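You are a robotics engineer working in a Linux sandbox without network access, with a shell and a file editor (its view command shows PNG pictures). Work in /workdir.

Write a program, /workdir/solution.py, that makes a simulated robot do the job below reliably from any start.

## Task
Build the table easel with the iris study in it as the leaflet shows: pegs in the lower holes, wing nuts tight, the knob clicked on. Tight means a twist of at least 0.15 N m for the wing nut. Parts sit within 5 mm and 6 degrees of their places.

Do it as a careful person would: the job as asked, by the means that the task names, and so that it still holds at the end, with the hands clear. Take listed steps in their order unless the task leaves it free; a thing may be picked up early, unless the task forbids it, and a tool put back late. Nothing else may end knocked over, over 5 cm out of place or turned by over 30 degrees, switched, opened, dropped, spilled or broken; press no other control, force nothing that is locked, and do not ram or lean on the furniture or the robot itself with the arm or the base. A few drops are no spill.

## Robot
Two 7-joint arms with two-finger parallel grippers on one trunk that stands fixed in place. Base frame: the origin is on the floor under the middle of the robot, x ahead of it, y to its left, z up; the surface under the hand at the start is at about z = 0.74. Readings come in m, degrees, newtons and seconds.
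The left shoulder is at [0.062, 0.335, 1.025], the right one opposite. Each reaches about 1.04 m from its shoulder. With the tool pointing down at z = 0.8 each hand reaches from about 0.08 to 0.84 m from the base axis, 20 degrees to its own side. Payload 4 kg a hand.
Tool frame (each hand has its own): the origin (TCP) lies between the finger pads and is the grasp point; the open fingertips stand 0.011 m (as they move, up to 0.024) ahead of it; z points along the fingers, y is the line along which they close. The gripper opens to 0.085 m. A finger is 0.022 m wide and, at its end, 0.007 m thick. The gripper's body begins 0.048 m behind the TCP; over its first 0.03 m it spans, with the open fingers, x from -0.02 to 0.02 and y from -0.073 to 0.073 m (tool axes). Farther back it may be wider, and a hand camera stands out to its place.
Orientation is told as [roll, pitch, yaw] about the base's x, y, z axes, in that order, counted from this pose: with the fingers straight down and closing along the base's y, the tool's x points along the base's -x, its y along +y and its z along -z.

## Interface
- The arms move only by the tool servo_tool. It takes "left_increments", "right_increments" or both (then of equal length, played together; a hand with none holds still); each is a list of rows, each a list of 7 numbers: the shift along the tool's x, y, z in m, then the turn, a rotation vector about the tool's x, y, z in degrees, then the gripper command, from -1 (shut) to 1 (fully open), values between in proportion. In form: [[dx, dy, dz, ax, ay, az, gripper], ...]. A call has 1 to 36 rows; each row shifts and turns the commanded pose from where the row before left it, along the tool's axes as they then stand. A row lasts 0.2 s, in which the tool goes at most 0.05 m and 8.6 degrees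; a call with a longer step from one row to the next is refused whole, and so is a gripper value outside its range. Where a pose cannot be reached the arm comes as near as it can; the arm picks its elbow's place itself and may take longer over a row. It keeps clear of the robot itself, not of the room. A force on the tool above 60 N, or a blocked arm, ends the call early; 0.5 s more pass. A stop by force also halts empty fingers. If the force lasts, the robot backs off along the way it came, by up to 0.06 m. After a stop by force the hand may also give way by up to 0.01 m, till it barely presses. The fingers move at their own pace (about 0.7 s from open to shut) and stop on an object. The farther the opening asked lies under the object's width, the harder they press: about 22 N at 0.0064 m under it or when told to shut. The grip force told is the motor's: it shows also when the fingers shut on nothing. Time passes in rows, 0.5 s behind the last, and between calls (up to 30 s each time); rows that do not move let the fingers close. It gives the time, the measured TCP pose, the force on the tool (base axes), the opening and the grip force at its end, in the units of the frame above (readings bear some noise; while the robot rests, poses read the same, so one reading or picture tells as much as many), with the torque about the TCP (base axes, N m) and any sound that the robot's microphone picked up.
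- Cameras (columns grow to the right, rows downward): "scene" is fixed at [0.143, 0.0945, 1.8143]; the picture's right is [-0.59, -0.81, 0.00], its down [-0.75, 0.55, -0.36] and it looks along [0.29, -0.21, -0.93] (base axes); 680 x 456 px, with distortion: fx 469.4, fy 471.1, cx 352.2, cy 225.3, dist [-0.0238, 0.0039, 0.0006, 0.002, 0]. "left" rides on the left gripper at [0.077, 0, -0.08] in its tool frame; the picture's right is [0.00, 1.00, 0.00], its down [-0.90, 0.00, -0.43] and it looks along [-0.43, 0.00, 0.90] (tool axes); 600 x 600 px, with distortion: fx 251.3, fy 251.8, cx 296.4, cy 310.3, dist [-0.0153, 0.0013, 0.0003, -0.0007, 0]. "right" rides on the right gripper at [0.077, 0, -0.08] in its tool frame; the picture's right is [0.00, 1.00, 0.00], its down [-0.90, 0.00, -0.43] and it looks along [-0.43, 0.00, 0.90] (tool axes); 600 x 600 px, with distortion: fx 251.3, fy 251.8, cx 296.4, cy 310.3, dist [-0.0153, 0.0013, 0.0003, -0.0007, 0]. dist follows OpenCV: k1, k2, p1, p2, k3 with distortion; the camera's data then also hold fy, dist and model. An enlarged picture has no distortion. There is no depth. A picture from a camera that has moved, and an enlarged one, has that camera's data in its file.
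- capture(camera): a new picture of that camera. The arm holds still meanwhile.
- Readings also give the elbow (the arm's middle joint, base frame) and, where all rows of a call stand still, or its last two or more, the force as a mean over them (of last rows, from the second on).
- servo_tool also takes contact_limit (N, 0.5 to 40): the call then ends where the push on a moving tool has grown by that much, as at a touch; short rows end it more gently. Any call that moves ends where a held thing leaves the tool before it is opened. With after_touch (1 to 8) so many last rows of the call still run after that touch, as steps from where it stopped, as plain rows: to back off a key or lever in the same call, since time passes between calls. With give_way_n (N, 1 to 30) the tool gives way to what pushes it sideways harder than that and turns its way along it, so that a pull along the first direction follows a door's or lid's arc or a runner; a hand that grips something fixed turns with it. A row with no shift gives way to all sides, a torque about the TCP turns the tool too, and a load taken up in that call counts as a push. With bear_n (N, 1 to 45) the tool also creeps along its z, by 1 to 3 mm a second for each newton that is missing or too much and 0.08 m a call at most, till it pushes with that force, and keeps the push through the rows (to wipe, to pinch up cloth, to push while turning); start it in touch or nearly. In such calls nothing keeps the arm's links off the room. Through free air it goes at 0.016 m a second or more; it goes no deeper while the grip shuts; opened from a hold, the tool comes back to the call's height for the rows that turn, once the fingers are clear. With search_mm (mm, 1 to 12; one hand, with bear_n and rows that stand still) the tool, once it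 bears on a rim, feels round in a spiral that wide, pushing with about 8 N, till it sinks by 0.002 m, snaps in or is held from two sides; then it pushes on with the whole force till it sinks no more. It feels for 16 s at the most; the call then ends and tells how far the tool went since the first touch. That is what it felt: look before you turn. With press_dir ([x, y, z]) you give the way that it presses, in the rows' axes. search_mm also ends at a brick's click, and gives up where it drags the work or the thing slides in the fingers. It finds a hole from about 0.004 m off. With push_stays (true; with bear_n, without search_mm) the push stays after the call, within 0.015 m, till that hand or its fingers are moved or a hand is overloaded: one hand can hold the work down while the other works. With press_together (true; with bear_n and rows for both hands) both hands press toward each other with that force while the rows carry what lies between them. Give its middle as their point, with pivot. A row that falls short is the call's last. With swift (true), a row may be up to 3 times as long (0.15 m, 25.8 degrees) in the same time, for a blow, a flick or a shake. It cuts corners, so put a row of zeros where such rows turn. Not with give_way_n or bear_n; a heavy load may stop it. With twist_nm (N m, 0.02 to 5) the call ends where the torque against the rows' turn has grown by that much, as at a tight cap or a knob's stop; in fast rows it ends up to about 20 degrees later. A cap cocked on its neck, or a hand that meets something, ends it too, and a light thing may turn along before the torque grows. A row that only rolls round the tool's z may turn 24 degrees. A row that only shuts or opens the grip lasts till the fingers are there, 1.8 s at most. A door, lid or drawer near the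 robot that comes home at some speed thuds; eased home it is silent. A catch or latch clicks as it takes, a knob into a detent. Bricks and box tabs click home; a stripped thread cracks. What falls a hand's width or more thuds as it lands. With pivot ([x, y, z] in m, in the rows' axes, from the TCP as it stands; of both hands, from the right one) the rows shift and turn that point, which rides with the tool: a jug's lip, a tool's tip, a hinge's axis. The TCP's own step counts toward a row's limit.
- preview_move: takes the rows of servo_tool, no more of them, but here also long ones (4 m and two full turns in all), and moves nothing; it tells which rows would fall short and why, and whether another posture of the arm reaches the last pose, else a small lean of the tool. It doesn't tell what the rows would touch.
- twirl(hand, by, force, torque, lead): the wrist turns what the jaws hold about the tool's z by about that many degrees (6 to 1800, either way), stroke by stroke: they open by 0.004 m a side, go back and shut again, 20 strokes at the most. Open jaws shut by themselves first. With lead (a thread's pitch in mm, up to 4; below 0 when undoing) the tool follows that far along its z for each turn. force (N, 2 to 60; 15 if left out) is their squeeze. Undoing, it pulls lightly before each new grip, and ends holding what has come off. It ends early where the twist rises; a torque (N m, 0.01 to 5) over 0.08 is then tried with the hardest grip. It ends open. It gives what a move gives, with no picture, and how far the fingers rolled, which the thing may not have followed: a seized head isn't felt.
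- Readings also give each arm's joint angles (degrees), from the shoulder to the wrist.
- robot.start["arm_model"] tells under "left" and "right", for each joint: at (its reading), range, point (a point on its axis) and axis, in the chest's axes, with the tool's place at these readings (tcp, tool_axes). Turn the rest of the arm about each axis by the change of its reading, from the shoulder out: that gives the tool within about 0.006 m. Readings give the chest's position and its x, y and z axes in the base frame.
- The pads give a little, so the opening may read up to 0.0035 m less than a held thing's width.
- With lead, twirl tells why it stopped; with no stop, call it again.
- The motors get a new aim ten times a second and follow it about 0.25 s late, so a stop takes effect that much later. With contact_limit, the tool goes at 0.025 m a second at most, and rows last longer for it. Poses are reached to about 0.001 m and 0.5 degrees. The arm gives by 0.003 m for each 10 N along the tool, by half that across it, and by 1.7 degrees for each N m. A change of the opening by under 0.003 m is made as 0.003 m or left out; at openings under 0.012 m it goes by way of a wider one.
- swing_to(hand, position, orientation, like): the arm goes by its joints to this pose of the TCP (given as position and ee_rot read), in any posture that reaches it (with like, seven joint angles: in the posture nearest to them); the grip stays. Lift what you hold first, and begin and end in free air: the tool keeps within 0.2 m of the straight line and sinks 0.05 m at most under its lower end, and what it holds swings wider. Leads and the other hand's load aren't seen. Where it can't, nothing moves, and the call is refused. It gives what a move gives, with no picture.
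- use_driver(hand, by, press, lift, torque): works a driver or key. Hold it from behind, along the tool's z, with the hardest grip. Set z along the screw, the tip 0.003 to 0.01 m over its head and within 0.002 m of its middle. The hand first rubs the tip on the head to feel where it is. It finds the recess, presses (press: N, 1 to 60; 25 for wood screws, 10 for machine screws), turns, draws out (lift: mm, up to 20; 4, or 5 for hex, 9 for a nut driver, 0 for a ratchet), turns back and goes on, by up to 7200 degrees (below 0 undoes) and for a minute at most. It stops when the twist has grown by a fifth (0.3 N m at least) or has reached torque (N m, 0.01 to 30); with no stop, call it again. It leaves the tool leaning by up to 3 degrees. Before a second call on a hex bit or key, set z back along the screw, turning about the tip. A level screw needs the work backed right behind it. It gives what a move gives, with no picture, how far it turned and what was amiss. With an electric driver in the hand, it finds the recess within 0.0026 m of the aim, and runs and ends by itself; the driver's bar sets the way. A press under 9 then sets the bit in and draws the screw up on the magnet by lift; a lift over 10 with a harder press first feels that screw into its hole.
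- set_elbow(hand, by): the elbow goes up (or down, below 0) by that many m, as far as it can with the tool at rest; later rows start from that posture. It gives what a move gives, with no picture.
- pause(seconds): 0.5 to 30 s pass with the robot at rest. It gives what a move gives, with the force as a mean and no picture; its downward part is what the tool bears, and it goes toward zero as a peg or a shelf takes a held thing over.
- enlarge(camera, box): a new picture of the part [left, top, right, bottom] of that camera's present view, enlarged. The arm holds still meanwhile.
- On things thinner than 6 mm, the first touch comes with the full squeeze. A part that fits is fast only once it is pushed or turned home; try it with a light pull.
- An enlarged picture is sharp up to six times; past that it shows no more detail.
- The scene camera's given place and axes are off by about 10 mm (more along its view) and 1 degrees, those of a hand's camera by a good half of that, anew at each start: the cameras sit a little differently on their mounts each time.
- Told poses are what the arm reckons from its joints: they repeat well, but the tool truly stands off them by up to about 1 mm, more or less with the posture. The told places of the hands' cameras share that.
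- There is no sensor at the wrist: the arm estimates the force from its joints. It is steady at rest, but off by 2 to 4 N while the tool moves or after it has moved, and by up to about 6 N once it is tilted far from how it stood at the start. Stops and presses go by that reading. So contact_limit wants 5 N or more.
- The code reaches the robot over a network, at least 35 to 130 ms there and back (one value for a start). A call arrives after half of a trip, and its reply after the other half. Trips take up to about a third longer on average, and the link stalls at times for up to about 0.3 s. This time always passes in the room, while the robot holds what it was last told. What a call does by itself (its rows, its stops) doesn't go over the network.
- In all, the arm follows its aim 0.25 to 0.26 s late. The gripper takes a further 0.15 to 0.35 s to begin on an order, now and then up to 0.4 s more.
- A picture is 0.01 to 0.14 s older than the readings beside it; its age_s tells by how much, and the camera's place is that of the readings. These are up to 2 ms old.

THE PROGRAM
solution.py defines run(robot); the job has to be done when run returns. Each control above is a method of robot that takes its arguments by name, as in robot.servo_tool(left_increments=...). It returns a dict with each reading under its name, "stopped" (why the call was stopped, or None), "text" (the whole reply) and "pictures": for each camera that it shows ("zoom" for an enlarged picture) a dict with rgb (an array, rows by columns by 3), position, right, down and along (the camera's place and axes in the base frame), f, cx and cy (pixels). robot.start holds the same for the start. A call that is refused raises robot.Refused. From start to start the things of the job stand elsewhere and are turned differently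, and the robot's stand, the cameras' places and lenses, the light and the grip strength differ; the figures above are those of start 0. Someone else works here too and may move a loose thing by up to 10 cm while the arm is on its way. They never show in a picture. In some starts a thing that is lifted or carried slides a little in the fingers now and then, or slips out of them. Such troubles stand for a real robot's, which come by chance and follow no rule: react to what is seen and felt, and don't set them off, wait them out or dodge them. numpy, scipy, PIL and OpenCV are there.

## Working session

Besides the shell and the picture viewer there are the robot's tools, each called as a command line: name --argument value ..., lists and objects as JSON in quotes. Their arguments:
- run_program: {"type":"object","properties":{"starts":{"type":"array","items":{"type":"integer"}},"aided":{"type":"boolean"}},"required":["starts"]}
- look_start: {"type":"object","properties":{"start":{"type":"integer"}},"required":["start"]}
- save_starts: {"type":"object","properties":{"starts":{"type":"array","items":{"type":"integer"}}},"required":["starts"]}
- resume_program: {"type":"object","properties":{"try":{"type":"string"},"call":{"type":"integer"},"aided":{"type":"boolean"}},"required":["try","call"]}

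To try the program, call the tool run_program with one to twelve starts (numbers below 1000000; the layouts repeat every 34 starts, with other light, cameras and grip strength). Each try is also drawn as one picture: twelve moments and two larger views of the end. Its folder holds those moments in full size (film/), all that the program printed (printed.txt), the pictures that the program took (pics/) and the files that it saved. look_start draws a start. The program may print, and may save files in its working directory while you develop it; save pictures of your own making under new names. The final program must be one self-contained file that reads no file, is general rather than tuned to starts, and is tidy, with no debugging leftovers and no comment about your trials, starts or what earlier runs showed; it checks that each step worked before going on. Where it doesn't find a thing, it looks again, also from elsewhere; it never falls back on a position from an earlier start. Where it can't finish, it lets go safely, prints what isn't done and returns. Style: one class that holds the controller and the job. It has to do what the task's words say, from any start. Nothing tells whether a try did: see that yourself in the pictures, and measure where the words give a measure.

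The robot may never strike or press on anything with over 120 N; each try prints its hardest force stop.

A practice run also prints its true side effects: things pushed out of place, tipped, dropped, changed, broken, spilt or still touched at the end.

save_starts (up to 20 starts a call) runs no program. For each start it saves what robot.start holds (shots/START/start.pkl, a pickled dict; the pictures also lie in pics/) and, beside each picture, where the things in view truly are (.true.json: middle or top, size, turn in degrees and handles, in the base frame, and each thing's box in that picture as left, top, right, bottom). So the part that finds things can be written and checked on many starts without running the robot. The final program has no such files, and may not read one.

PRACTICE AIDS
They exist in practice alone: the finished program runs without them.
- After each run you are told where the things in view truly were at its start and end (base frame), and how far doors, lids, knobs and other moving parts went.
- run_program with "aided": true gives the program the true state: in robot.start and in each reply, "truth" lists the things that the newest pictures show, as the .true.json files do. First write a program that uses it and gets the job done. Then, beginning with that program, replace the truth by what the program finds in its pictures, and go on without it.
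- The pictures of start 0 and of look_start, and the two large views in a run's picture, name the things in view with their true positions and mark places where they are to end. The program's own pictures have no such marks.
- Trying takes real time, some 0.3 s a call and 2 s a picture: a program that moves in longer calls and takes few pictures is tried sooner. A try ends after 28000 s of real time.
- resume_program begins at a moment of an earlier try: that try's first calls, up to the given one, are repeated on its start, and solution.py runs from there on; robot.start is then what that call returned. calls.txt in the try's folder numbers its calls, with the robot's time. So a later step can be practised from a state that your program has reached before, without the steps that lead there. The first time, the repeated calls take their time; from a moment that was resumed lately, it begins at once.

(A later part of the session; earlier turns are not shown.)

```bash
cd /workdir; cat src/d_parts.py src/e_find.py
```

```text
# ---------------------------------------------------------------- the parts

def pair(make):
    """What make gives for the left and for the right side, in one list."""
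    return [thing for side in (-1, 1) for thing in make(side)]


def bores(radius, height):
    return pair(lambda s: ring((70 * s, 0, 0), 2, radius, -1, True) + ring((70 * s, 0, height), 2, radius, 1, True))


def slot(floor=-1):
    return block(25, 11, (floor, 60))


def kind(form, tone, rests, grips, turns=1, heavy=False):
    """A kind of part.

    rests names the axes that may point up as it lies loose, the usual one first. grips lists the
    closing axis and the block between the pads, with 'round' where they touch it along a line only.
    Turned about its z by a turns-th of a circle, it is the same.
    """
    ups = {'z': np.eye(4), '-z': turn('x', 180), 'y': turn('x', 90), '-y': turn('x', -90),
           'x': turn('y', -90), '-x': turn('y', 90)}
    lying = []
    for name in rests.split():
        outline = apply(ups[name], corners(form.bounds))
        lying.append(shift(*-outline.mean(0)[:2], -outline[:, 2].min()) @ ups[name])
    return Record(form=form, tone=tone, rests=lying, grips=grips, heavy=heavy, grasps=None,
                  alike=np.array([turn('z', 360 * i / turns) for i in range(turns)]))


WING = [(6.5, 1.65), (11.9, 4.1), (16.8, 12.9), (15.9, 17.8), (11.3, 17.8), (6.2, 10.1)]
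KINDS = {
    'sole': kind(shape([block(210, 50, (0, 28))],
                       [slot(8)] + pair(lambda s: [block((70 * s - 15.5, 70 * s + 15.5), 60, (12, 40))])),
                 'dark', 'z -z y', [('y', block(100, 50, (0, 28))), ('z', block(100, 50, (0, 28)))], 2, heavy=True),
    'foot': kind(shape([block(30, (-85, 75), (0, 20)), block(30, 72, (0, 52))],
                       [block(40, 51, (-1, 12)), block(19, 19, (-1, 60))], [(0, -66, 20, 32.5, 4)],
                       ring((0, -66, 33.5), 2, 3.3, 1) + ring((0, -66, 20), 2, 4, 1, convex=False), fillet=0.6),
                 'light', 'z x -x -z', [('x', block(30, 72, (12, 52))), ('y', block(30, 72, (20, 52)))]),
    'upright': kind(shape([block(18, 18, (0, 178))], [], [(0, 0, 178, 201, 3)],
                          pair(lambda s: ring((0, 9 * s, 58), 1, 4.4, s, True) + ring((0, 9 * s, 86), 1, 4.4, s, True))
                          + ring((0, 0, 201), 2, 2, 1), fillet=0.3),
                    'light', '-y x', [('x', block(18, 18, (0, 178))), ('y', block(18, 18, (0, 178)))], 2),
    'peg': kind(shape(rods=[(0, 0, 0, 19, 7), (0, 0, -16, 0, 4)], extra=[block(4, 4, (-17, 20))],
                      lines=ring((0, 0, 0), 2, 7, -1) + ring((0, 0, 20), 2, 6, 1) + ring((0, 0, -17), 2, 3, -1)),
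                'dark', 'y -z', [('x', block(14, 14, (0, 19)), 'round')], 12),
    'trough': kind(shape([block(176, 34, (0, 16))], [block(116, 24, (5, 30))], lines=bores(4.6, 16), fillet=0.3),
                   'light', 'z -z y', [('y', block(176, 34, (0, 16))), ('z', block(176, 34, (0, 16)))], 2),
    'ledge': kind(shape([block(190, (-40, 18), (0, 16))], [slot(), block(108, (-28, -14.4), (5, 30))]
                        + pair(lambda s: [block((70 * s - 9.5, 70 * s + 9.5), 19, 60)]), fillet=0.3),
                  'light', 'z -z y -y', [('y', block(190, (-40, 18), (0, 16))), ('z', block(190, (-40, 18), (0, 16)))]),
    'rail': kind(shape([block(176, 28.5, (0, 12))], [slot()], lines=bores(3.87, 12), fillet=0.3),
                 'light', 'z y', [('y', block(176, 28.5, (0, 12))), ('z', block(176, 28.5, (0, 12)))], 2),
    'nut': kind(shape(rods=[(0, 0, 0, 9.15, 6.5)],
                      extra=pair(lambda s: [block(sorted((6.5 * s, 12.8 * s)), 2.5, (3, 12)),
                                            block(sorted((10.2 * s, 16.9 * s)), 2.5, (9, 17.8))]),
                      lines=ring((0, 0, 0), 2, 6.5, -1) + ring((0, 0, 9.15), 2, 6.5, 1)
                      + pair(lambda s: plate([(s * x, z) for x, z in WING][::s], 2.5))),
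                'brass', 'y z', [], 2),
    'mast': kind(shape([block(24, 10, (0, 248))], [], [(0, 0, 248, 257, 3)], ring((0, 0, 257), 2, 2.5, 1), fillet=0.7),
                 'light', 'x y', [('y', block(24, 10, (0, 248))), ('x', block(24, 10, (0, 248)))], 2),
    'study': kind(shape([block(100, 12, (0, 147))], fillet=0.3),
                  'paper', 'z -y y x -x', [('y', block(100, 12, (121, 147)))]),
    'clamp': kind(shape([block(52, (-35, 12), (0, 18))], [block(25.5, 11.5, 60), block(60, (-28.6, -13.5), (-1, 5))],
                        fillet=0.7),
                  'light', 'z -z y -y x -x', [('x', block(52, (-35, 12), (0, 18))), ('y', block(52, (-35, 12), (0, 18))),
                                              ('z', block(52, (-35, 12), (0, 18)))]),
    'knob': kind(shape(rods=[(0, 0, 0, 13, 11)], extra=[block(8, 8, (0, 16))],
                       lines=ring((0, 0, 0), 2, 11, -1) + ring((0, 0, 13), 2, 11, 1)),
                 'dark', 'z -z y', [('x', block(22, 22, (0, 13)), 'round')], 12),
}
FINGER_ROOM = 0.007


def block_pinches(sort):
    """Yields the pinches of a part's grips: the pose of the fingertips' middle, the width and the cost."""
    for name, box, *touch in sort.grips:
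        closing = 'xyz'.index(name)
        short, long = sorted({0, 1, 2} - {closing}, key=lambda a: box[a, 1] - box[a, 0])
        if touch:
            short, long = 1 - closing, 2
        size = box[:, 1] - box[:, 0]
        spots = np.tile(box.mean(1), (int(size[long] / 0.002) + 1, 1 if touch else int(size[short] / 0.002) + 1, 1))
        spots[..., long] += np.linspace(-0.48, 0.48, spots.shape[0])[:, None] * size[long]
        spots[..., short] += 0 if touch else np.linspace(-0.45, 0.45, spots.shape[1]) * size[short]
        spots = spots.reshape(-1, 3)
        full = min(len(spots), 11 if touch else 110)
        pace, brim = np.clip(size[long] / 8, 0.0015, 0.012), 0.002 if touch else 0.0
        for angle in np.radians(np.arange(0, 360, 15)):
            z = np.cos(angle) * np.eye(3)[long] + np.sin(angle) * np.eye(3)[short]
            rotation = np.stack([np.cross(np.eye(3)[closing], z), np.eye(3)[closing], z], 1)
            depths = [np.sign(z[short]) * (size[short] / 2 - spare - 0.011 * abs(z[long]))
                      for spare in (0.0022, 0.006, 0.013, 0.022)] if abs(z[short]) > 0.01 else [0.0]
            for depth, along in itertools.product(depths, np.arange(-size[long] / 2 - 0.006, size[long] / 2 + 0.01, pace)):
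                tip = box.mean(1) + depth * np.eye(3)[short] + along * np.eye(3)[long]
                seen = (spots - tip) @ rotation
                held = spots[(np.abs(seen[:, 0]) < 0.011 - brim) & (seen[:, 2] < -brim) & (seen[:, 2] > -0.034)]
                if len(held) >= max(0.45 * min(full, 60), 3):
                    lever = np.linalg.norm(np.delete(held.mean(0) - sort.form.middle, closing))
                    yield (frame(rotation, tip), size[closing],
                           2 * (1 - min(len(held) / full, 1)) + (lever / (0.012 if sort.heavy else 0.09)) ** 2)


def nut_pinches():
    """Yields the pinches of a wing nut: its boss from above, and its wing tips with the pads near the table."""
    yield frame(FINGERS_DOWN, (0, 0, 0.0027)), 0.013, 0.0
    for slant, corner, cost in ((0, 23.9, 0.0),):
        z = -np.array([0, np.cos(np.radians(slant)), np.sin(np.radians(slant))])
        x = np.cross((1, 0, 0), z)
        pinch = frame(np.stack([x, (1, 0, 0), z], 1), np.array([0, -5.6, corner]) * MM + 0.011 * x)
        yield pinch, 0.034, cost
        yield turn('z', 180) @ pinch, 0.034, cost


def grasps_of(sort):
    """All the ways to pinch a kind of part: tool poses in its frame, widths, the hand's boxes and costs."""
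    if sort.grasps is not None:
        return sort.grasps
    found = [(pinch @ shift(0, 0, -fingertip(width)) @ turn('z', flip), width, cost)
             for pinch, width, cost in (block_pinches(sort) if sort.grips else nut_pinches()) for flip in (0, 180)]
    tools, widths, costs = map(np.array, zip(*found))
    boxes = np.array([hand_boxes(w, FINGER_ROOM) for w in np.unique(widths)])[np.unique(widths, return_inverse=True)[1]]
    fine = (costs < 4) & (clearance(placed(boxes, tools), placed(sort.form.hull, np.eye(4))[0], 0.001) > -0.0003)
    fine = np.nonzero(fine)[0][np.argsort(costs[fine], kind='stable')]
    copies = sort.alike[:max(len(sort.alike) // 2, 1)]
    index = np.repeat(fine, len(copies))
    sort.grasps = Record(tool=(copies @ tools[fine, None]).reshape(-1, 4, 4), width=widths[index],
                         boxes=boxes[index], cost=costs[index])
    return sort.grasps


def step(name, seat, mates, leads, sights=(), stands=np.eye(4)):
    """A step of the leaflet, in the sole's frame and in mm.

    mates are the earlier steps whose parts take this one, each with the point where it enters. leads
    are the offsets that the part passes, counted back from its seat; sights its points that have to be seen.
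    """
    return Record(name=name, seat=shift(*np.array(seat) * MM) @ stands, leads=np.array(leads) * MM,
                  mates=[(number, np.array(point) * MM) for number, point in mates], sights=np.array(sights) * MM)


SIDES = ((0, -70), (1, 70))
LEAFLET = (
    [step('sole', (0, 0, 0), [], [(0, 0, 30)])]
    + [step('foot', (x, 0, 0), [(0, (x, 0, 28))], [(0, 0, 22), (0, 0, 36)]) for _, x in SIDES]
    + [step('upright', (x, 0, 12), [(1 + i, (x, 0, 52))], [(0, 0, 46)], [(0, 0, 0), (0, 0, -20)]) for i, x in SIDES]
    + [step('peg', (x, -9, 70), [(3 + i, (x, -9, 70))], [(0, -23, 0), (0, -45, 0)], [(0, 0, -25)], turn('x', 90))
       for i, x in SIDES]
    + [step('trough', (0, -66, 20), [(1 + i, (x, -66, 33)) for i, x in SIDES], [(0, 0, 19), (0, -15, 45)]),
       step('ledge', (0, 0, 77), [(3 + i, (x, 0, 190)) for i, x in SIDES], [(0, 0, 142)]),
       step('rail', (0, 0, 190), [(3 + i, (x, 0, 213)) for i, x in SIDES], [(0, 0, 29)])]
    + [step('nut', (x, 0, 210), [(3 + i, (x, 0, 213))], [(0, 0, 10), (0, 0, 35)]) for i, x in SIDES]
    + [step('mast', (0, 0, 8), [(9, (0, 0, 202))], [(0, 0, 200)], [(0, 0, 0), (0, 0, -20)]),
       step('study', (0, -21.2, 82), [(8, (0, -21.2, 93))], [(0, 0, 17), (0, -40, 25)]),
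       step('clamp', (0, 0, 224), [(12, (0, 0, 256))], [(0, 0, 47)]),
       step('knob', (0, 0, 256), [(12, (0, 0, 265))], [(0, 0, 15)])])


# ---------------------------------------------------------------- finding things in a picture

TONES = {'light': 0.3, 'dark': -0.15, 'brass': 0.0, 'paper': 0.8}
BOARD = shape([block(420, (0, 3), (0, 297))])
BOARD_LEAN = turn('x', -30)


def tone_map(view, tone):
    """How much each pixel looks like this stuff rather than the grey table: its warmth and a share of its brightness."""
    image = cv2.GaussianBlur(view.image.astype(np.float32), (0, 0), 0.8) + 8
    return np.log(image[..., 0] / image[..., 2]) + TONES[tone] * np.log(image.mean(2))


def silhouette(view, things):
    """The pixels that the things, each (boxes, pose, slack), cover."""
    mask = np.zeros(view.size[::-1], np.uint8)
    for boxes, pose, slack in things:
        for box in boxes:
            seen = apply(inverse(view.pose) @ pose, corners(np.linspace(box[:, 0] + slack, box[:, 1] - slack, 4, axis=1)))
            uv = np.clip(pixels(view, seen[seen[:, 2] > 0.01]), -1e4, 1e4)
            if len(uv) > 2:
                cv2.fillConvexPoly(mask, cv2.convexHull(uv.round().astype(np.int32)), 1)
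    return mask > 0


def look_up(view, image, seen):
    """The image's values at points that are given in the camera's frame; NaN outside of it."""
    uv = np.clip(pixels(view, seen) + 1.5, 0, view.size + 1).astype(np.int32)
    return np.pad(image.astype(np.float32), 1, constant_values=np.nan)[uv[..., 1], uv[..., 0]]


def probes(points, sides):
    """Triples of points, one on a thing and two beside it, in an order that goes round its sides; each side weighs alike."""
    sides = np.array(sides)
    counts = np.bincount(sides)[sides]
    rank = np.array([(sides[:i] == side).sum() for i, side in enumerate(sides)])
    order = np.argsort(rank, kind='stable')
    return Record(points=np.array(points)[order], weights=1 / counts[order] / len(set(sides)))


def outline_of(sort, rest):
    """The probes round a part that lies in this way."""
    boxes = np.sort([apply(rest, box.T).T for box in sort.form.hull], 2)
    boxes = boxes[np.ptp(boxes[:, :2], axis=2).min(1) > 0.0061]
    points, sides = [], []
    for (side, (axis, end)), box in itertools.product(enumerate(itertools.product((0, 1), (0, 1))), boxes):
        count = int(np.ptp(box[1 - axis]) / 0.022) + 2
        for share in 0.5 + ((0.25 + 0.618 * np.arange(count)) % 1 - 0.5) * (1 - 1 / count):
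            rim, out = np.zeros(2), np.eye(2)[axis] * (2 * end - 1)
            rim[axis], rim[1 - axis] = box[axis, end], box[1 - axis, 0] + share * np.ptp(box[1 - axis])
            inner, outer = rim - 0.0025 * out, rim + 0.0035 * out
            under, beside = (boxes[((p > boxes[:, :2, 0] - 0.001) & (p < boxes[:, :2, 1] + 0.001)).all(1)]
                             for p in (inner, outer))
            if not len(beside):
                top = under[:, 2, 1].max()
                points.append([(*inner, top - 0.001), (*outer, top), (*outer, under[:, 2, 0].min())])
                sides.append(side)
    return probes(points, sides)


def board_outline():
    """The probes round the leaflet."""
    points, sides = [], []
    for side, out in enumerate(np.array([(0, 0, -1), (-1, 0, 0), (1, 0, 0), (0, 0, 1)])):
        for share in (np.arange(9) * 0.618 + 0.5) % 1 * 1.8 - 0.9:
            rim = BOARD.middle + (out + share * out[::-1]) * np.ptp(BOARD.bounds, axis=1) / 2
            points.append(apply(BOARD_LEAN, [rim - 0.012 * out, rim + 0.014 * out, rim + 0.014 * out]))
            sides.append(side)
    return probes(points, sides)


def contrasts(values):
    """How well each probe stands out, up to 1; NaN where it is out of sight."""
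    return np.clip((values[..., 0] - np.fmin(values[..., 1], values[..., 2])) / 0.2, -0.5, 1)


def stands_out(view, tones, outline, pose):
    """How well a thing's outline shows in the tones, and the share of it that is in sight."""
    found = contrasts(look_up(view, tones, apply(inverse(view.pose) @ pose, outline.points)))
    sight = outline.weights @ np.isfinite(found)
    return float(outline.weights @ np.nan_to_num(found) / max(sight, 1e-6)), float(sight)


def best_places(view, tones, outline, spots, yaws, count):
    """The poses, at the spots and headings, in which a thing's outline shows best in the tones, with their scores."""
    to_camera = inverse(view.pose)
    turns = np.array([turn('z', yaw) for yaw in yaws])
    offsets = np.einsum('ij,njk,pqk->npqi', to_camera[:3, :3], turns[:, :3, :3], outline.points).astype(np.float32)
    origins = apply(to_camera, spots).astype(np.float32)
    spot, yaw = np.divmod(np.arange(len(spots) * len(yaws)), len(yaws))
    scores = np.zeros(len(spot))
    for some, keep in ((slice(0, 4), 30000), (slice(4, 12), 3000), (slice(12, None), 3000)):
        for k in np.arange(len(outline.weights))[some]:
            found = contrasts(look_up(view, tones, origins[spot, None] + offsets[yaw, k]))
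            scores += outline.weights[k] * np.nan_to_num(found)
        best = np.argsort(-scores)[:keep]
        spot, yaw, scores = spot[best], yaw[best], scores[best]
    places = []
    while len(scores) and len(places) < count:
        near = np.linalg.norm(spots[spot] - spots[spot[0]], axis=1) < 0.015
        near &= np.abs((yaws[yaw] - yaws[yaw[0]] + 180) % 360 - 180) < 40
        good = near & (scores > scores[0] - 0.03)
        middle = yaws[yaw[0]] + np.mean((yaws[yaw[good]] - yaws[yaw[0]] + 180) % 360 - 180)
        places.append((shift(*spots[spot[good]].mean(0)) @ turn('z', middle), float(scores[0])))
        spot, yaw, scores = spot[~near], yaw[~near], scores[~near]
    return places


def plane_grid(middle, radius, pace):
    """A square of points round a point, at its height."""
    steps = np.arange(-int(radius / pace), int(radius / pace) + 1) * pace
    return middle + np.stack([*np.meshgrid(steps, steps, indexing='ij'), np.zeros((len(steps),) * 2)], -1)


def table_top(view, middle, pace=0.005):
    """The corners of the largest grey rectangle round a point of the table, against the warm floor and wall."""
    points = plane_grid(middle, 1.0, pace)
    tones = np.where(silhouette(view, view.blockers), np.nan, tone_map(view, 'brass'))
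    warmth = look_up(view, tones, apply(inverse(view.pose), points))
    grey = np.nanpercentile(warmth[np.linalg.norm(points - middle, axis=2) < 0.3], 30)
    opened = ndimage.grey_opening(np.nan_to_num(warmth - grey, nan=9), 15)
    votes = np.where(np.isnan(warmth), -0.02, np.clip((0.4 - opened) / 0.1, -1, 1)).astype(np.float32)
    half, best = len(points) // 2, (-np.inf,)
    for yaw in range(90):
        turned = cv2.warpAffine(votes, cv2.getRotationMatrix2D((half, half), -yaw, 1), votes.shape, borderValue=-1)
        limits = np.array([[half - 20, half + 20]] * 2)
        for axis in (0, 1) * 3:
            sums = np.cumsum(turned.take(range(*limits[1 - axis]), 1 - axis).sum(1 - axis))
            limits[axis] = sums[:half].argmin(), half + sums[half:].argmax()
        best = max(best, (np.diff(sums[limits[1]])[0], yaw, limits), key=lambda entry: entry[0])
    extents = np.vstack([(best[2] + 0.5 - half) * pace, [0, 0]])
    return apply(shift(*middle) @ turn('z', best[1]), corners(extents)[[0, 4, 6, 2]])
```

```bash
cd /workdir; cat src/m_class.py src/n_move.py src/o_plan.py
```

```text
# ---------------------------------------------------------------- the job

class Trouble(Exception):
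    """A step went amiss and has to be thought out anew."""


WIDE_OPEN = 0.085
LIFT = 0.07
FLOOR_ROOM = 0.0007
HANDY = np.array([0.47, 0.0])
CAMERA = frame(Rotation.from_matrix([[0, -0.902, -0.431], [1, 0, 0], [0, -0.431, 0.902]]).as_matrix(), (0.077, 0, -0.08))
EASEL_ROOM = np.array([block(214, 54, (0, 28)), block(180, (-88, 78), (0, 52))])
CHEST = block((-150, 155), 920, (780, 905))


class EaselBuilder:
    """Drives the robot and builds the easel."""

    def __init__(self, robot):
        self.robot, self.reply = robot, robot.start
        chest = np.array(robot.start['chest position'])
        self.hands = [Record(name=name, arm=make_arm(robot.start['arm_model'][name], chest), opening=WIDE_OPEN,
                             load=None, hold=None, mount=np.eye(4), doubt=1.0, pictures=0) for name in ('left', 'right')]
        for hand in self.hands:
            hand.aim = self.tool(hand)
            hand.lens = make_view(robot.start['pictures'][hand.name], hand.name)
            hand.camera = inverse(hand.aim) @ hand.lens.told
        self.scene = make_view(robot.start['pictures']['scene'], 'scene')
        self.scene_mount = np.eye(4)
        self.height = 0.74
        self.fixtures = {'chest': placed(CHEST[None], np.eye(4))[0]}
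        self.table = None
        self.site = None
        self.parts = []
        self.built = {}
        self.random = np.random.default_rng(1)

    # ------------------------------------------------------------ moving the arms

    def call(self, control, **arguments):
        reply = getattr(self.robot, control)(**arguments)
        if 'left_position' in reply:
            self.reply = reply
        return reply

    def reading(self, hand, name):
        return np.array(self.reply[f'{hand.name}_{name}'], float)

    def tool(self, hand):
        return pose_from_reading(self.reading(hand, 'position'), self.reading(hand, 'ee_rot'))

    def joints(self, hand):
        return self.reading(hand, 'joint angles')

    def other(self, hand):
        return self.hands[hand is self.hands[0]]

    def follow(self, hand, poses, **options):
        """Leads the tool through the poses, a row for each; tells why it stopped early, if it did."""
        rows, way = [], [hand.aim]
        for pose in poses:
            for station in straight(way[-1], pose, 0.049, 8.5):
                change = inverse(way[-1]) @ station
                step, spin = change[:3, 3].round(4), np.degrees(rotation_vector(change[:3, :3])).round(2)
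                rows.append([*step.tolist(), *spin.tolist(), 2 * hand.opening / WIDE_OPEN - 1])
                way.append(way[-1] @ nudge([*step, *np.radians(spin)]))
        stopped = None
        for first in range(0, len(rows), 36):
            stopped = self.call('servo_tool', **{f'{hand.name}_increments': rows[first:first + 36]}, **options)['stopped']
            if stopped:
                break
        tool, hand.aim = self.tool(hand), way[-1]
        if stopped:
            fine = [between(a, b, share) for a, b in zip(way, way[1:]) for share in np.linspace(0, 1, 21)]
            hand.aim = min(fine, key=lambda pose: np.abs(pose - tool).sum())
        distance, angle = apart(hand.aim, tool)
        length = sum(np.linalg.norm(row[:3]) + np.linalg.norm(row[3:6]) * MM for row in rows)
        hand.doubt += 0.01 + (length / 0.15) ** 2 + bool(stopped)
        if 'bear_n' in options or (distance > 0.003 or angle > 2) and np.linalg.norm(self.reading(hand, 'force')) < 5:
            hand.aim, hand.doubt = tool, 1.0
        elif not options and not stopped and length > 0.0025 and distance < 0.003:
            hand.doubt /= 1 + hand.doubt
            hand.aim = between(hand.aim, tool, hand.doubt)
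        return stopped

    def go(self, hand, pose, pace=0.04, **options):
        return self.follow(hand, straight(hand.aim, pose, pace), **options)

    def set_jaws(self, hand, opening):
        hand.opening = float(np.clip(opening, 0, WIDE_OPEN))
        self.follow(hand, [hand.aim])

    def swing(self, hand, pose, joints):
        try:
            self.call('swing_to', hand=hand.name, position=pose[:3, 3].tolist(), orientation=angles_of(pose),
                      like=joints.tolist())
        except self.robot.Refused as refusal:
            raise Trouble(f'the {hand.name} arm cannot swing there: {refusal}')
        hand.aim, hand.doubt = self.tool(hand), 3.0

    def arm_boxes(self, hand, joints=None):
        joints = self.joints(hand) if joints is None else joints
        return np.concatenate([placed(hand_boxes(hand.opening), forward(hand.arm, joints)[0])[0],
                               link_boxes(hand.arm, joints)[0]])

    def is_free(self, hand, stations, fixed, room=0.02):
        """Whether the arm and its load keep clear on the way from posture to posture."""
        path = np.concatenate([np.linspace(a, b, 2 * len(by_joints(hand.arm, a, b)) + 1)
                               for a, b in zip(stations, stations[1:])])
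        tools = forward(hand.arm, path)[0]
        links = link_boxes(hand.arm, path)
        movers = placed(hand_boxes(hand.opening if hand.load is None else hand.width), tools)
        gap = clearance(links[:, 1:], fixed, 0.03)
        if hand.load is not None:
            load = placed(hand.load.sort.form.hull, tools @ hand.hold)
            gap = np.minimum(gap, [clearance(a[None], b, 0.03)[0] for a, b in zip(load, links)])
            movers = np.concatenate([movers, load], 1)
        gap = np.min([gap, clearance(movers, fixed, 0.03), lowest(movers) - self.height], 0)
        gone = np.cumsum(np.append(0, np.abs(np.diff(movers[:, :, 3], axis=0)).max((1, 2))))
        ends = np.minimum(gap[[0, -1]], room / 2) - 0.002
        needed = np.minimum(room, np.minimum(ends[0] + 4 * room * gone, ends[1] + 4 * room * (gone[-1] - gone)))
        return bool((gap >= needed).all())

    def raised(self, hand, joints, by):
        """A posture near this one with the tool higher, and drawn in where the arm is too short."""
        start = forward(hand.arm, joints)[0]
        end = moved(start, by * UP)
        wrist = end[:3, 3] - end[:3, 2] * hand.arm.lengths[2] - hand.arm.shoulder
        spare = np.sqrt(max(0.71 ** 2 - wrist[2] ** 2, 0)) - np.hypot(*wrist[:2])
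        path = track(hand.arm, joints, straight(start, moved(end, min(spare, 0) * unit(wrist * (1, 1, 0)))))
        return joints if path is None else path[-1]

    def detours(self, hand, start, end):
        """Postures to go by, the shortest ways first."""
        yield []
        rises = (0, 0.06, 0.13, 0.21, 0.3)
        before, after = ([self.raised(hand, joints, by) if by else joints for by in rises] for joints in (start, end))
        for i, k in sorted(itertools.product(range(5), repeat=2), key=sum)[1:]:
            yield [before[i]] * (i > 0) + [after[k]] * (k > 0)
        for _ in range(120):
            a, b = before[self.random.integers(5)], after[self.random.integers(5)]
            middle = a + (b - a) * self.random.uniform(0, 1, 7) + self.random.normal(0, 20, 7)
            middle[1] -= self.random.uniform(0, 25)
            yield [a, np.clip(middle, hand.arm.range[:, 0] + 12, hand.arm.range[:, 1] - 12), b]

    def travel(self, hand, pose, joints):
        """Takes the tool through free air to a pose, in about this posture."""
        fixed = np.concatenate([self.obstacles(hand.load), self.arm_boxes(self.other(hand))])
        start = self.joints(hand)
        ways = (vias for room in (0.02, 0.008) for vias in self.detours(hand, start, joints)
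                if self.is_free(hand, [start, *vias, joints], fixed, room))
        vias = next(ways, None)
        if vias is None:
            raise Trouble(f'the {hand.name} arm finds no free way')
        queue, now = [], start
        for number, (a, b) in enumerate(zip([start, *vias], [*vias, joints])):
            tools = list(forward(hand.arm, by_joints(hand.arm, a, b))[0])
            tools[-1] = pose if number == len(vias) else tools[-1]
            path = track(hand.arm, now, tools)
            if path is not None and np.abs(path[-1] - b).max() < 35:
                queue, now = queue + tools + tools[-1:], path[-1]
            else:
                self.run_through(hand, queue)
                self.swing(hand, tools[-1], b)
                queue, now = [], self.joints(hand)
        self.run_through(hand, queue)
        if apart(self.tool(hand), pose)[0] > 0.004 or np.abs(self.joints(hand) - joints).max() > 50:
            self.swing(hand, pose, joints)

    def run_through(self, hand, poses):
        stopped = self.follow(hand, poses) if poses else None
        if stopped:
            raise Trouble(f'the {hand.name} arm was stopped: {stopped}')

    # ------------------------------------------------------------ choosing grasps

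    def obstacles(self, without=None):
        return np.concatenate([*self.fixtures.values()] + [placed(part.sort.form.hull, part.pose)[0] for part in self.parts
                                                           if part is not without and part.pose is not None])

    def options(self, hand, sort, poses, index, fixed, leads=()):
        """Which of the grasps the hand can have on a part at the pose beside each, and at what cost.

        Without leads, the part goes straight up from the table and so does the empty hand. With them,
        it passes these offsets, and the empty hand may also draw back along the fingers.
        """
        grasps, arm = grasps_of(sort), hand.arm
        tools = poses @ grasps.tool[index]
        on_table, leads = not len(leads), np.array(leads if len(leads) else [LIFT * UP])
        wrists = tools[:, :3, 3] - tools[:, :3, 2] * arm.lengths[2] - arm.shoulder
        far = np.maximum(np.linalg.norm(wrists, axis=1), np.linalg.norm(wrists + leads[-1], axis=1))
        which = np.nonzero((tools[:, 2, 2] < 0.3) & (far < 0.729))[0]
        boxes = placed(grasps.boxes[index[which]], tools[which])
        fine = (lowest(boxes[:, :4]) > self.height + FLOOR_ROOM) & (lowest(boxes[:, 4:]) > self.height + 0.004)
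        which, boxes = which[fine], boxes[fine]

        def gaps(boxes, offsets, against, far):
            moving = boxes.copy()
            moving[:, :, 3] += np.reshape(offsets, (-1, 1, 3))
            return clearance(moving, against, far)

        gap = np.full(len(which), 0.006)
        corners_of_way = np.vstack([np.zeros(3), leads])
        for a, b in zip(corners_of_way, leads):
            for offset in np.linspace(a, b, int(np.linalg.norm(b - a) / 0.022) + 2):
                gap = np.minimum(gap, gaps(boxes, offset, fixed, 0.006))
                which, boxes, gap = which[gap > 0.0008], boxes[gap > 0.0008], gap[gap > 0.0008]
        own = placed(grasps.boxes[index[which]], grasps.tool[index[which]])
        exits = np.full((len(which), 3), np.nan)
        for way in ([UP * np.ones((len(which), 1))] if on_table else [UP * np.ones((len(which), 1)), -tools[which, :3, 2]]):
            free = np.ones(len(which), bool)
            for length in np.array([0.2, 0.5, 1.0]) * LIFT:
                in_part = np.einsum('nji,nj->ni', poses[which, :3, :3], way * length)
                free &= gaps(own, in_part, placed(sort.form.hull, np.eye(4))[0], 0.001) > -0.0003
                if not on_table:
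                    free &= gaps(boxes, way * length, fixed, 0.002) > 0.0008
            exits[free] = way[free] * LIFT
        fine = np.isfinite(exits[:, 0])
        which, gap, exits = which[fine], gap[fine], exits[fine]
        joints = postures(arm, tools[which])
        cost, ends = strain(arm, joints), []
        for offset in [leads[-1]] + [exits] * (not on_table):
            there = tools[which]
            there[:, :3, 3] += offset
            ends.append(postures(arm, there))
            cost = np.where(np.abs(ends[-1] - joints).max(2) < 70, np.maximum(cost, strain(arm, ends[-1])), np.inf)
        best = np.argsort(cost, 1)[:, :8]
        cost = np.take_along_axis(cost, best, 1)
        cost += ((1 - gap / 0.006) ** 2 * 1.5 + 0.5 * (1 + tools[which, 2, 2]))[:, None]
        fine = np.isfinite(cost[:, 0])
        return Record(hand=hand, which=which[fine], index=index[which][fine], pose=poses[which][fine], exit=exits[fine],
                      cost=cost[fine], joints=np.take_along_axis(ends[0], best[..., None], 1)[fine])

    def all_options(self, hand, sort, poses, index, fixed, leads=()):
        """The options for each of the grasps at each of the poses."""
        poses = np.reshape(poses, (-1, 4, 4))
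        return self.options(hand, sort, np.repeat(poses, len(index), 0), np.tile(index, len(poses)), fixed, leads)

    def cheapest(self, sort, picks, places, fixed, extra=None):
        """The best move that takes a part by one of the picks and sets it down by one of the places."""
        hand, grasps = picks.hand, grasps_of(sort)
        row = np.full(len(grasps.cost), -1)
        row[picks.index] = np.arange(len(picks.index))
        k = np.nonzero(row[places.index] >= 0)[0]
        base = grasps.cost[places.index[k]] + (0 if extra is None else extra[k])
        order = np.argsort(base + places.cost[k, 0] + picks.cost[row[places.index[k]], 0])[:400]
        k, base = k[order], base[order]
        i = row[places.index[k]]
        a, b = np.nan_to_num(picks.joints[i][:, :, None]), np.nan_to_num(places.joints[k][:, None])
        cost = base[:, None, None] + picks.cost[i][:, :, None] + places.cost[k][:, None]
        cost = cost + np.abs(a - b).max(3) / 150 + 2 * (a[..., 5] * b[..., 5] < 0)
        cost += np.abs(a - self.joints(hand)).max(3) / 400
        for flat in np.argsort(cost, None)[:60]:
            n, p, q = np.unravel_index(flat, cost.shape)
            links = link_boxes(hand.arm, [a[n, p, 0], b[n, 0, q]])[:, 1:]
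            if np.isfinite(cost[n, p, q]) and clearance(links, fixed).min() > 0.03 and lowest(links).min() > self.height + 0.03:
                return Record(hand=hand, tool=grasps.tool[picks.index[i[n]]], width=grasps.width[picks.index[i[n]]],
                              pick=a[n, p, 0], place=b[n, 0, q], goal=places.pose[k[n]], exit=places.exit[k[n]],
                              cost=cost[n, p, q], step=None)
        return None

    @staticmethod
    def varied(sort, index, costs, *rests):
        """Some of the cheapest grasps, all unlike, that suit the part lying in each of these ways."""
        grasps = grasps_of(sort)
        index = index[np.argsort(grasps.cost[index] + costs)]
        for rest in rests:
            tools = rest @ grasps.tool[index]
            index = index[(lowest(placed(grasps.boxes[index], tools)) > FLOOR_ROOM) & (tools[:, 2, 2] < -0.1)]
        keys = np.round(np.hstack([grasps.tool[index, :3, 2] * 9, grasps.tool[index, :3, 1] * 9,
                                   grasps.tool[index, :3, 3] / 0.05]))
        return index[np.sort(np.unique(keys, axis=0, return_index=True)[1])][:24]

    def seatings(self, hand, part, step, fixed, index=None):
        """The options for setting a part in its seat in the easel."""
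        sort, grasps = part.sort, grasps_of(part.sort)
        index = np.arange(len(grasps.cost)) if index is None else index
        if step.name == 'nut':
            index = index[grasps.tool[index, 2, 0] > -0.5]
        if step.name == 'knob':
            index = index[grasps.tool[index, 2, 2] < -0.85][:400]
        for point in step.sights:
            tools = grasps.tool[index]
            seen = apply(inverse(CAMERA), np.einsum('nji,nj->ni', tools[:, :3, :3], point - tools[:, :3, 3]))
            index = index[(seen[:, 1] < 0.58 * seen[:, 2]) & (seen[:, 1] > -seen[:, 2])]
        turns = np.array([turn('z', a) for a in range(0, 360, 15)]) if step.name == 'nut' else sort.alike
        return self.all_options(hand, sort, self.site @ step.seat @ turns, index, fixed, step.leads @ self.site[:3, :3].T)

    def spots(self, part, rest, fixed):
        """For one free spot on the table after another, the poses that the part may be laid in there."""
        xy = np.stack(np.meshgrid(np.arange(0.24, 0.86, 0.02), np.arange(-0.6, 0.5, 0.02)), -1).reshape(-1, 2)
        points = np.column_stack([xy, np.full(len(xy), self.height + 0.004)])
        if self.site is not None:
            fixed = np.concatenate([fixed, placed(EASEL_ROOM, self.site)[0]])
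        dots = placed(np.zeros((1, 3, 2)), np.array([shift(*p) for p in points]))
        room = np.minimum(clearance(dots, fixed, 0.07), self.within(points) + 0.01)
        cost = np.linalg.norm(xy - HANDY, axis=1) / 0.1 - room / 0.025 + np.where(room > 0.025, 0, np.inf)
        while np.isfinite(cost.min()):
            spot = xy[cost.argmin()]
            cost[np.linalg.norm(xy - spot, axis=1) < 0.03] = np.inf
            poses = np.array([shift(*spot, self.height) @ turn('z', yaw) @ rest for yaw in range(0, 360, 20)])
            gap = clearance(placed(part.sort.form.hull, poses), fixed, 0.03)
            edge = np.array([self.within(apply(pose, corners(part.sort.form.bounds))).min() for pose in poses])
            fine = (gap > 0.016) & (edge > 0.015)
            if fine.any():
                yield poses[fine], (0.03 - gap[fine]) / 0.02

    def within(self, points):
        """How far points lie inside the table's edges."""
        local = apply(inverse(self.table.pose), points)
        return np.min([local[..., 0], self.table.depth - local[..., 0], -local[..., 1]], 0)

    def next_move(self, part, step):
        """The move that seats a part or, if there is none, lays it down so that there will be one."""
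        sort, fixed = part.sort, self.obstacles(part)
        every = np.arange(len(grasps_of(sort).cost))
        picks = [self.all_options(hand, sort, part.pose, every, fixed) for hand in self.hands]
        moves = [self.cheapest(sort, pick, self.seatings(pick.hand, part, step, fixed, pick.index), fixed)
                 for pick in picks]
        direct = min(filter(None, moves), key=lambda move: move.cost, default=None)
        if direct:
            direct.step = step
            if direct.cost < 6:
                return direct
        staged = self.staging(part, step, picks, fixed, fixed)
        return direct if direct and (not staged or staged.cost + 1 > direct.cost) else staged

    def staging(self, part, step, picks, fixed, later):
        """The best move to a spot on the table from which the part gets on to its seat, among the later obstacles."""
        sort, grasps = part.sort, grasps_of(part.sort)
        every = np.arange(len(grasps.cost))
        seatings = [self.seatings(hand, part, step, later, every) for hand in self.hands]
        rests = sorted(sort.rests, key=lambda rest: -round(3 * rest[2, :3] @ step.seat[2, :3]))
        for rank, rest in enumerate(rests):
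            firsts = [(pick, self.varied(sort, pick.index, pick.cost[:, 0], rest)) for pick in picks]
            seconds = []
            for seating in seatings:
                costs = np.full(len(every), np.inf)
                np.minimum.at(costs, seating.index, grasps.cost[seating.index] + seating.cost[:, 0])
                seconds.append((seating.hand, self.varied(sort, seating.index, seating.cost[:, 0], rest), costs))
            if rank and not any(len(index) for _, index, _ in seconds):
                seconds = [(hand, self.varied(sort, every, 0, rest, rests[0]), grasps.cost + 3) for hand in self.hands]
            firsts, seconds = ([entry for entry in entries if len(entry[1])] for entries in (firsts, seconds))
            best, found = None, 0
            for poses, crowding in itertools.islice(self.spots(part, rest, later), 30) if firsts and seconds else ():
                then = np.full(len(poses), np.inf)
                for hand, index, costs in seconds:
                    again = self.all_options(hand, sort, poses, index, later)
                    np.minimum.at(then, again.which // len(index), costs[again.index] + again.cost[:, 0])
                fine = np.isfinite(then)
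                for pick, index in firsts if fine.any() else ():
                    places = self.all_options(pick.hand, sort, poses[fine], index, fixed)
                    move = self.cheapest(sort, pick, places, fixed, (then + crowding)[fine][places.which // len(index)])
                    if move:
                        found += 1
                        best = move if best is None or move.cost < best.cost else best
                if best and best.cost < 4 + 0.5 * found:
                    break
            if best:
                return best
        return None
```

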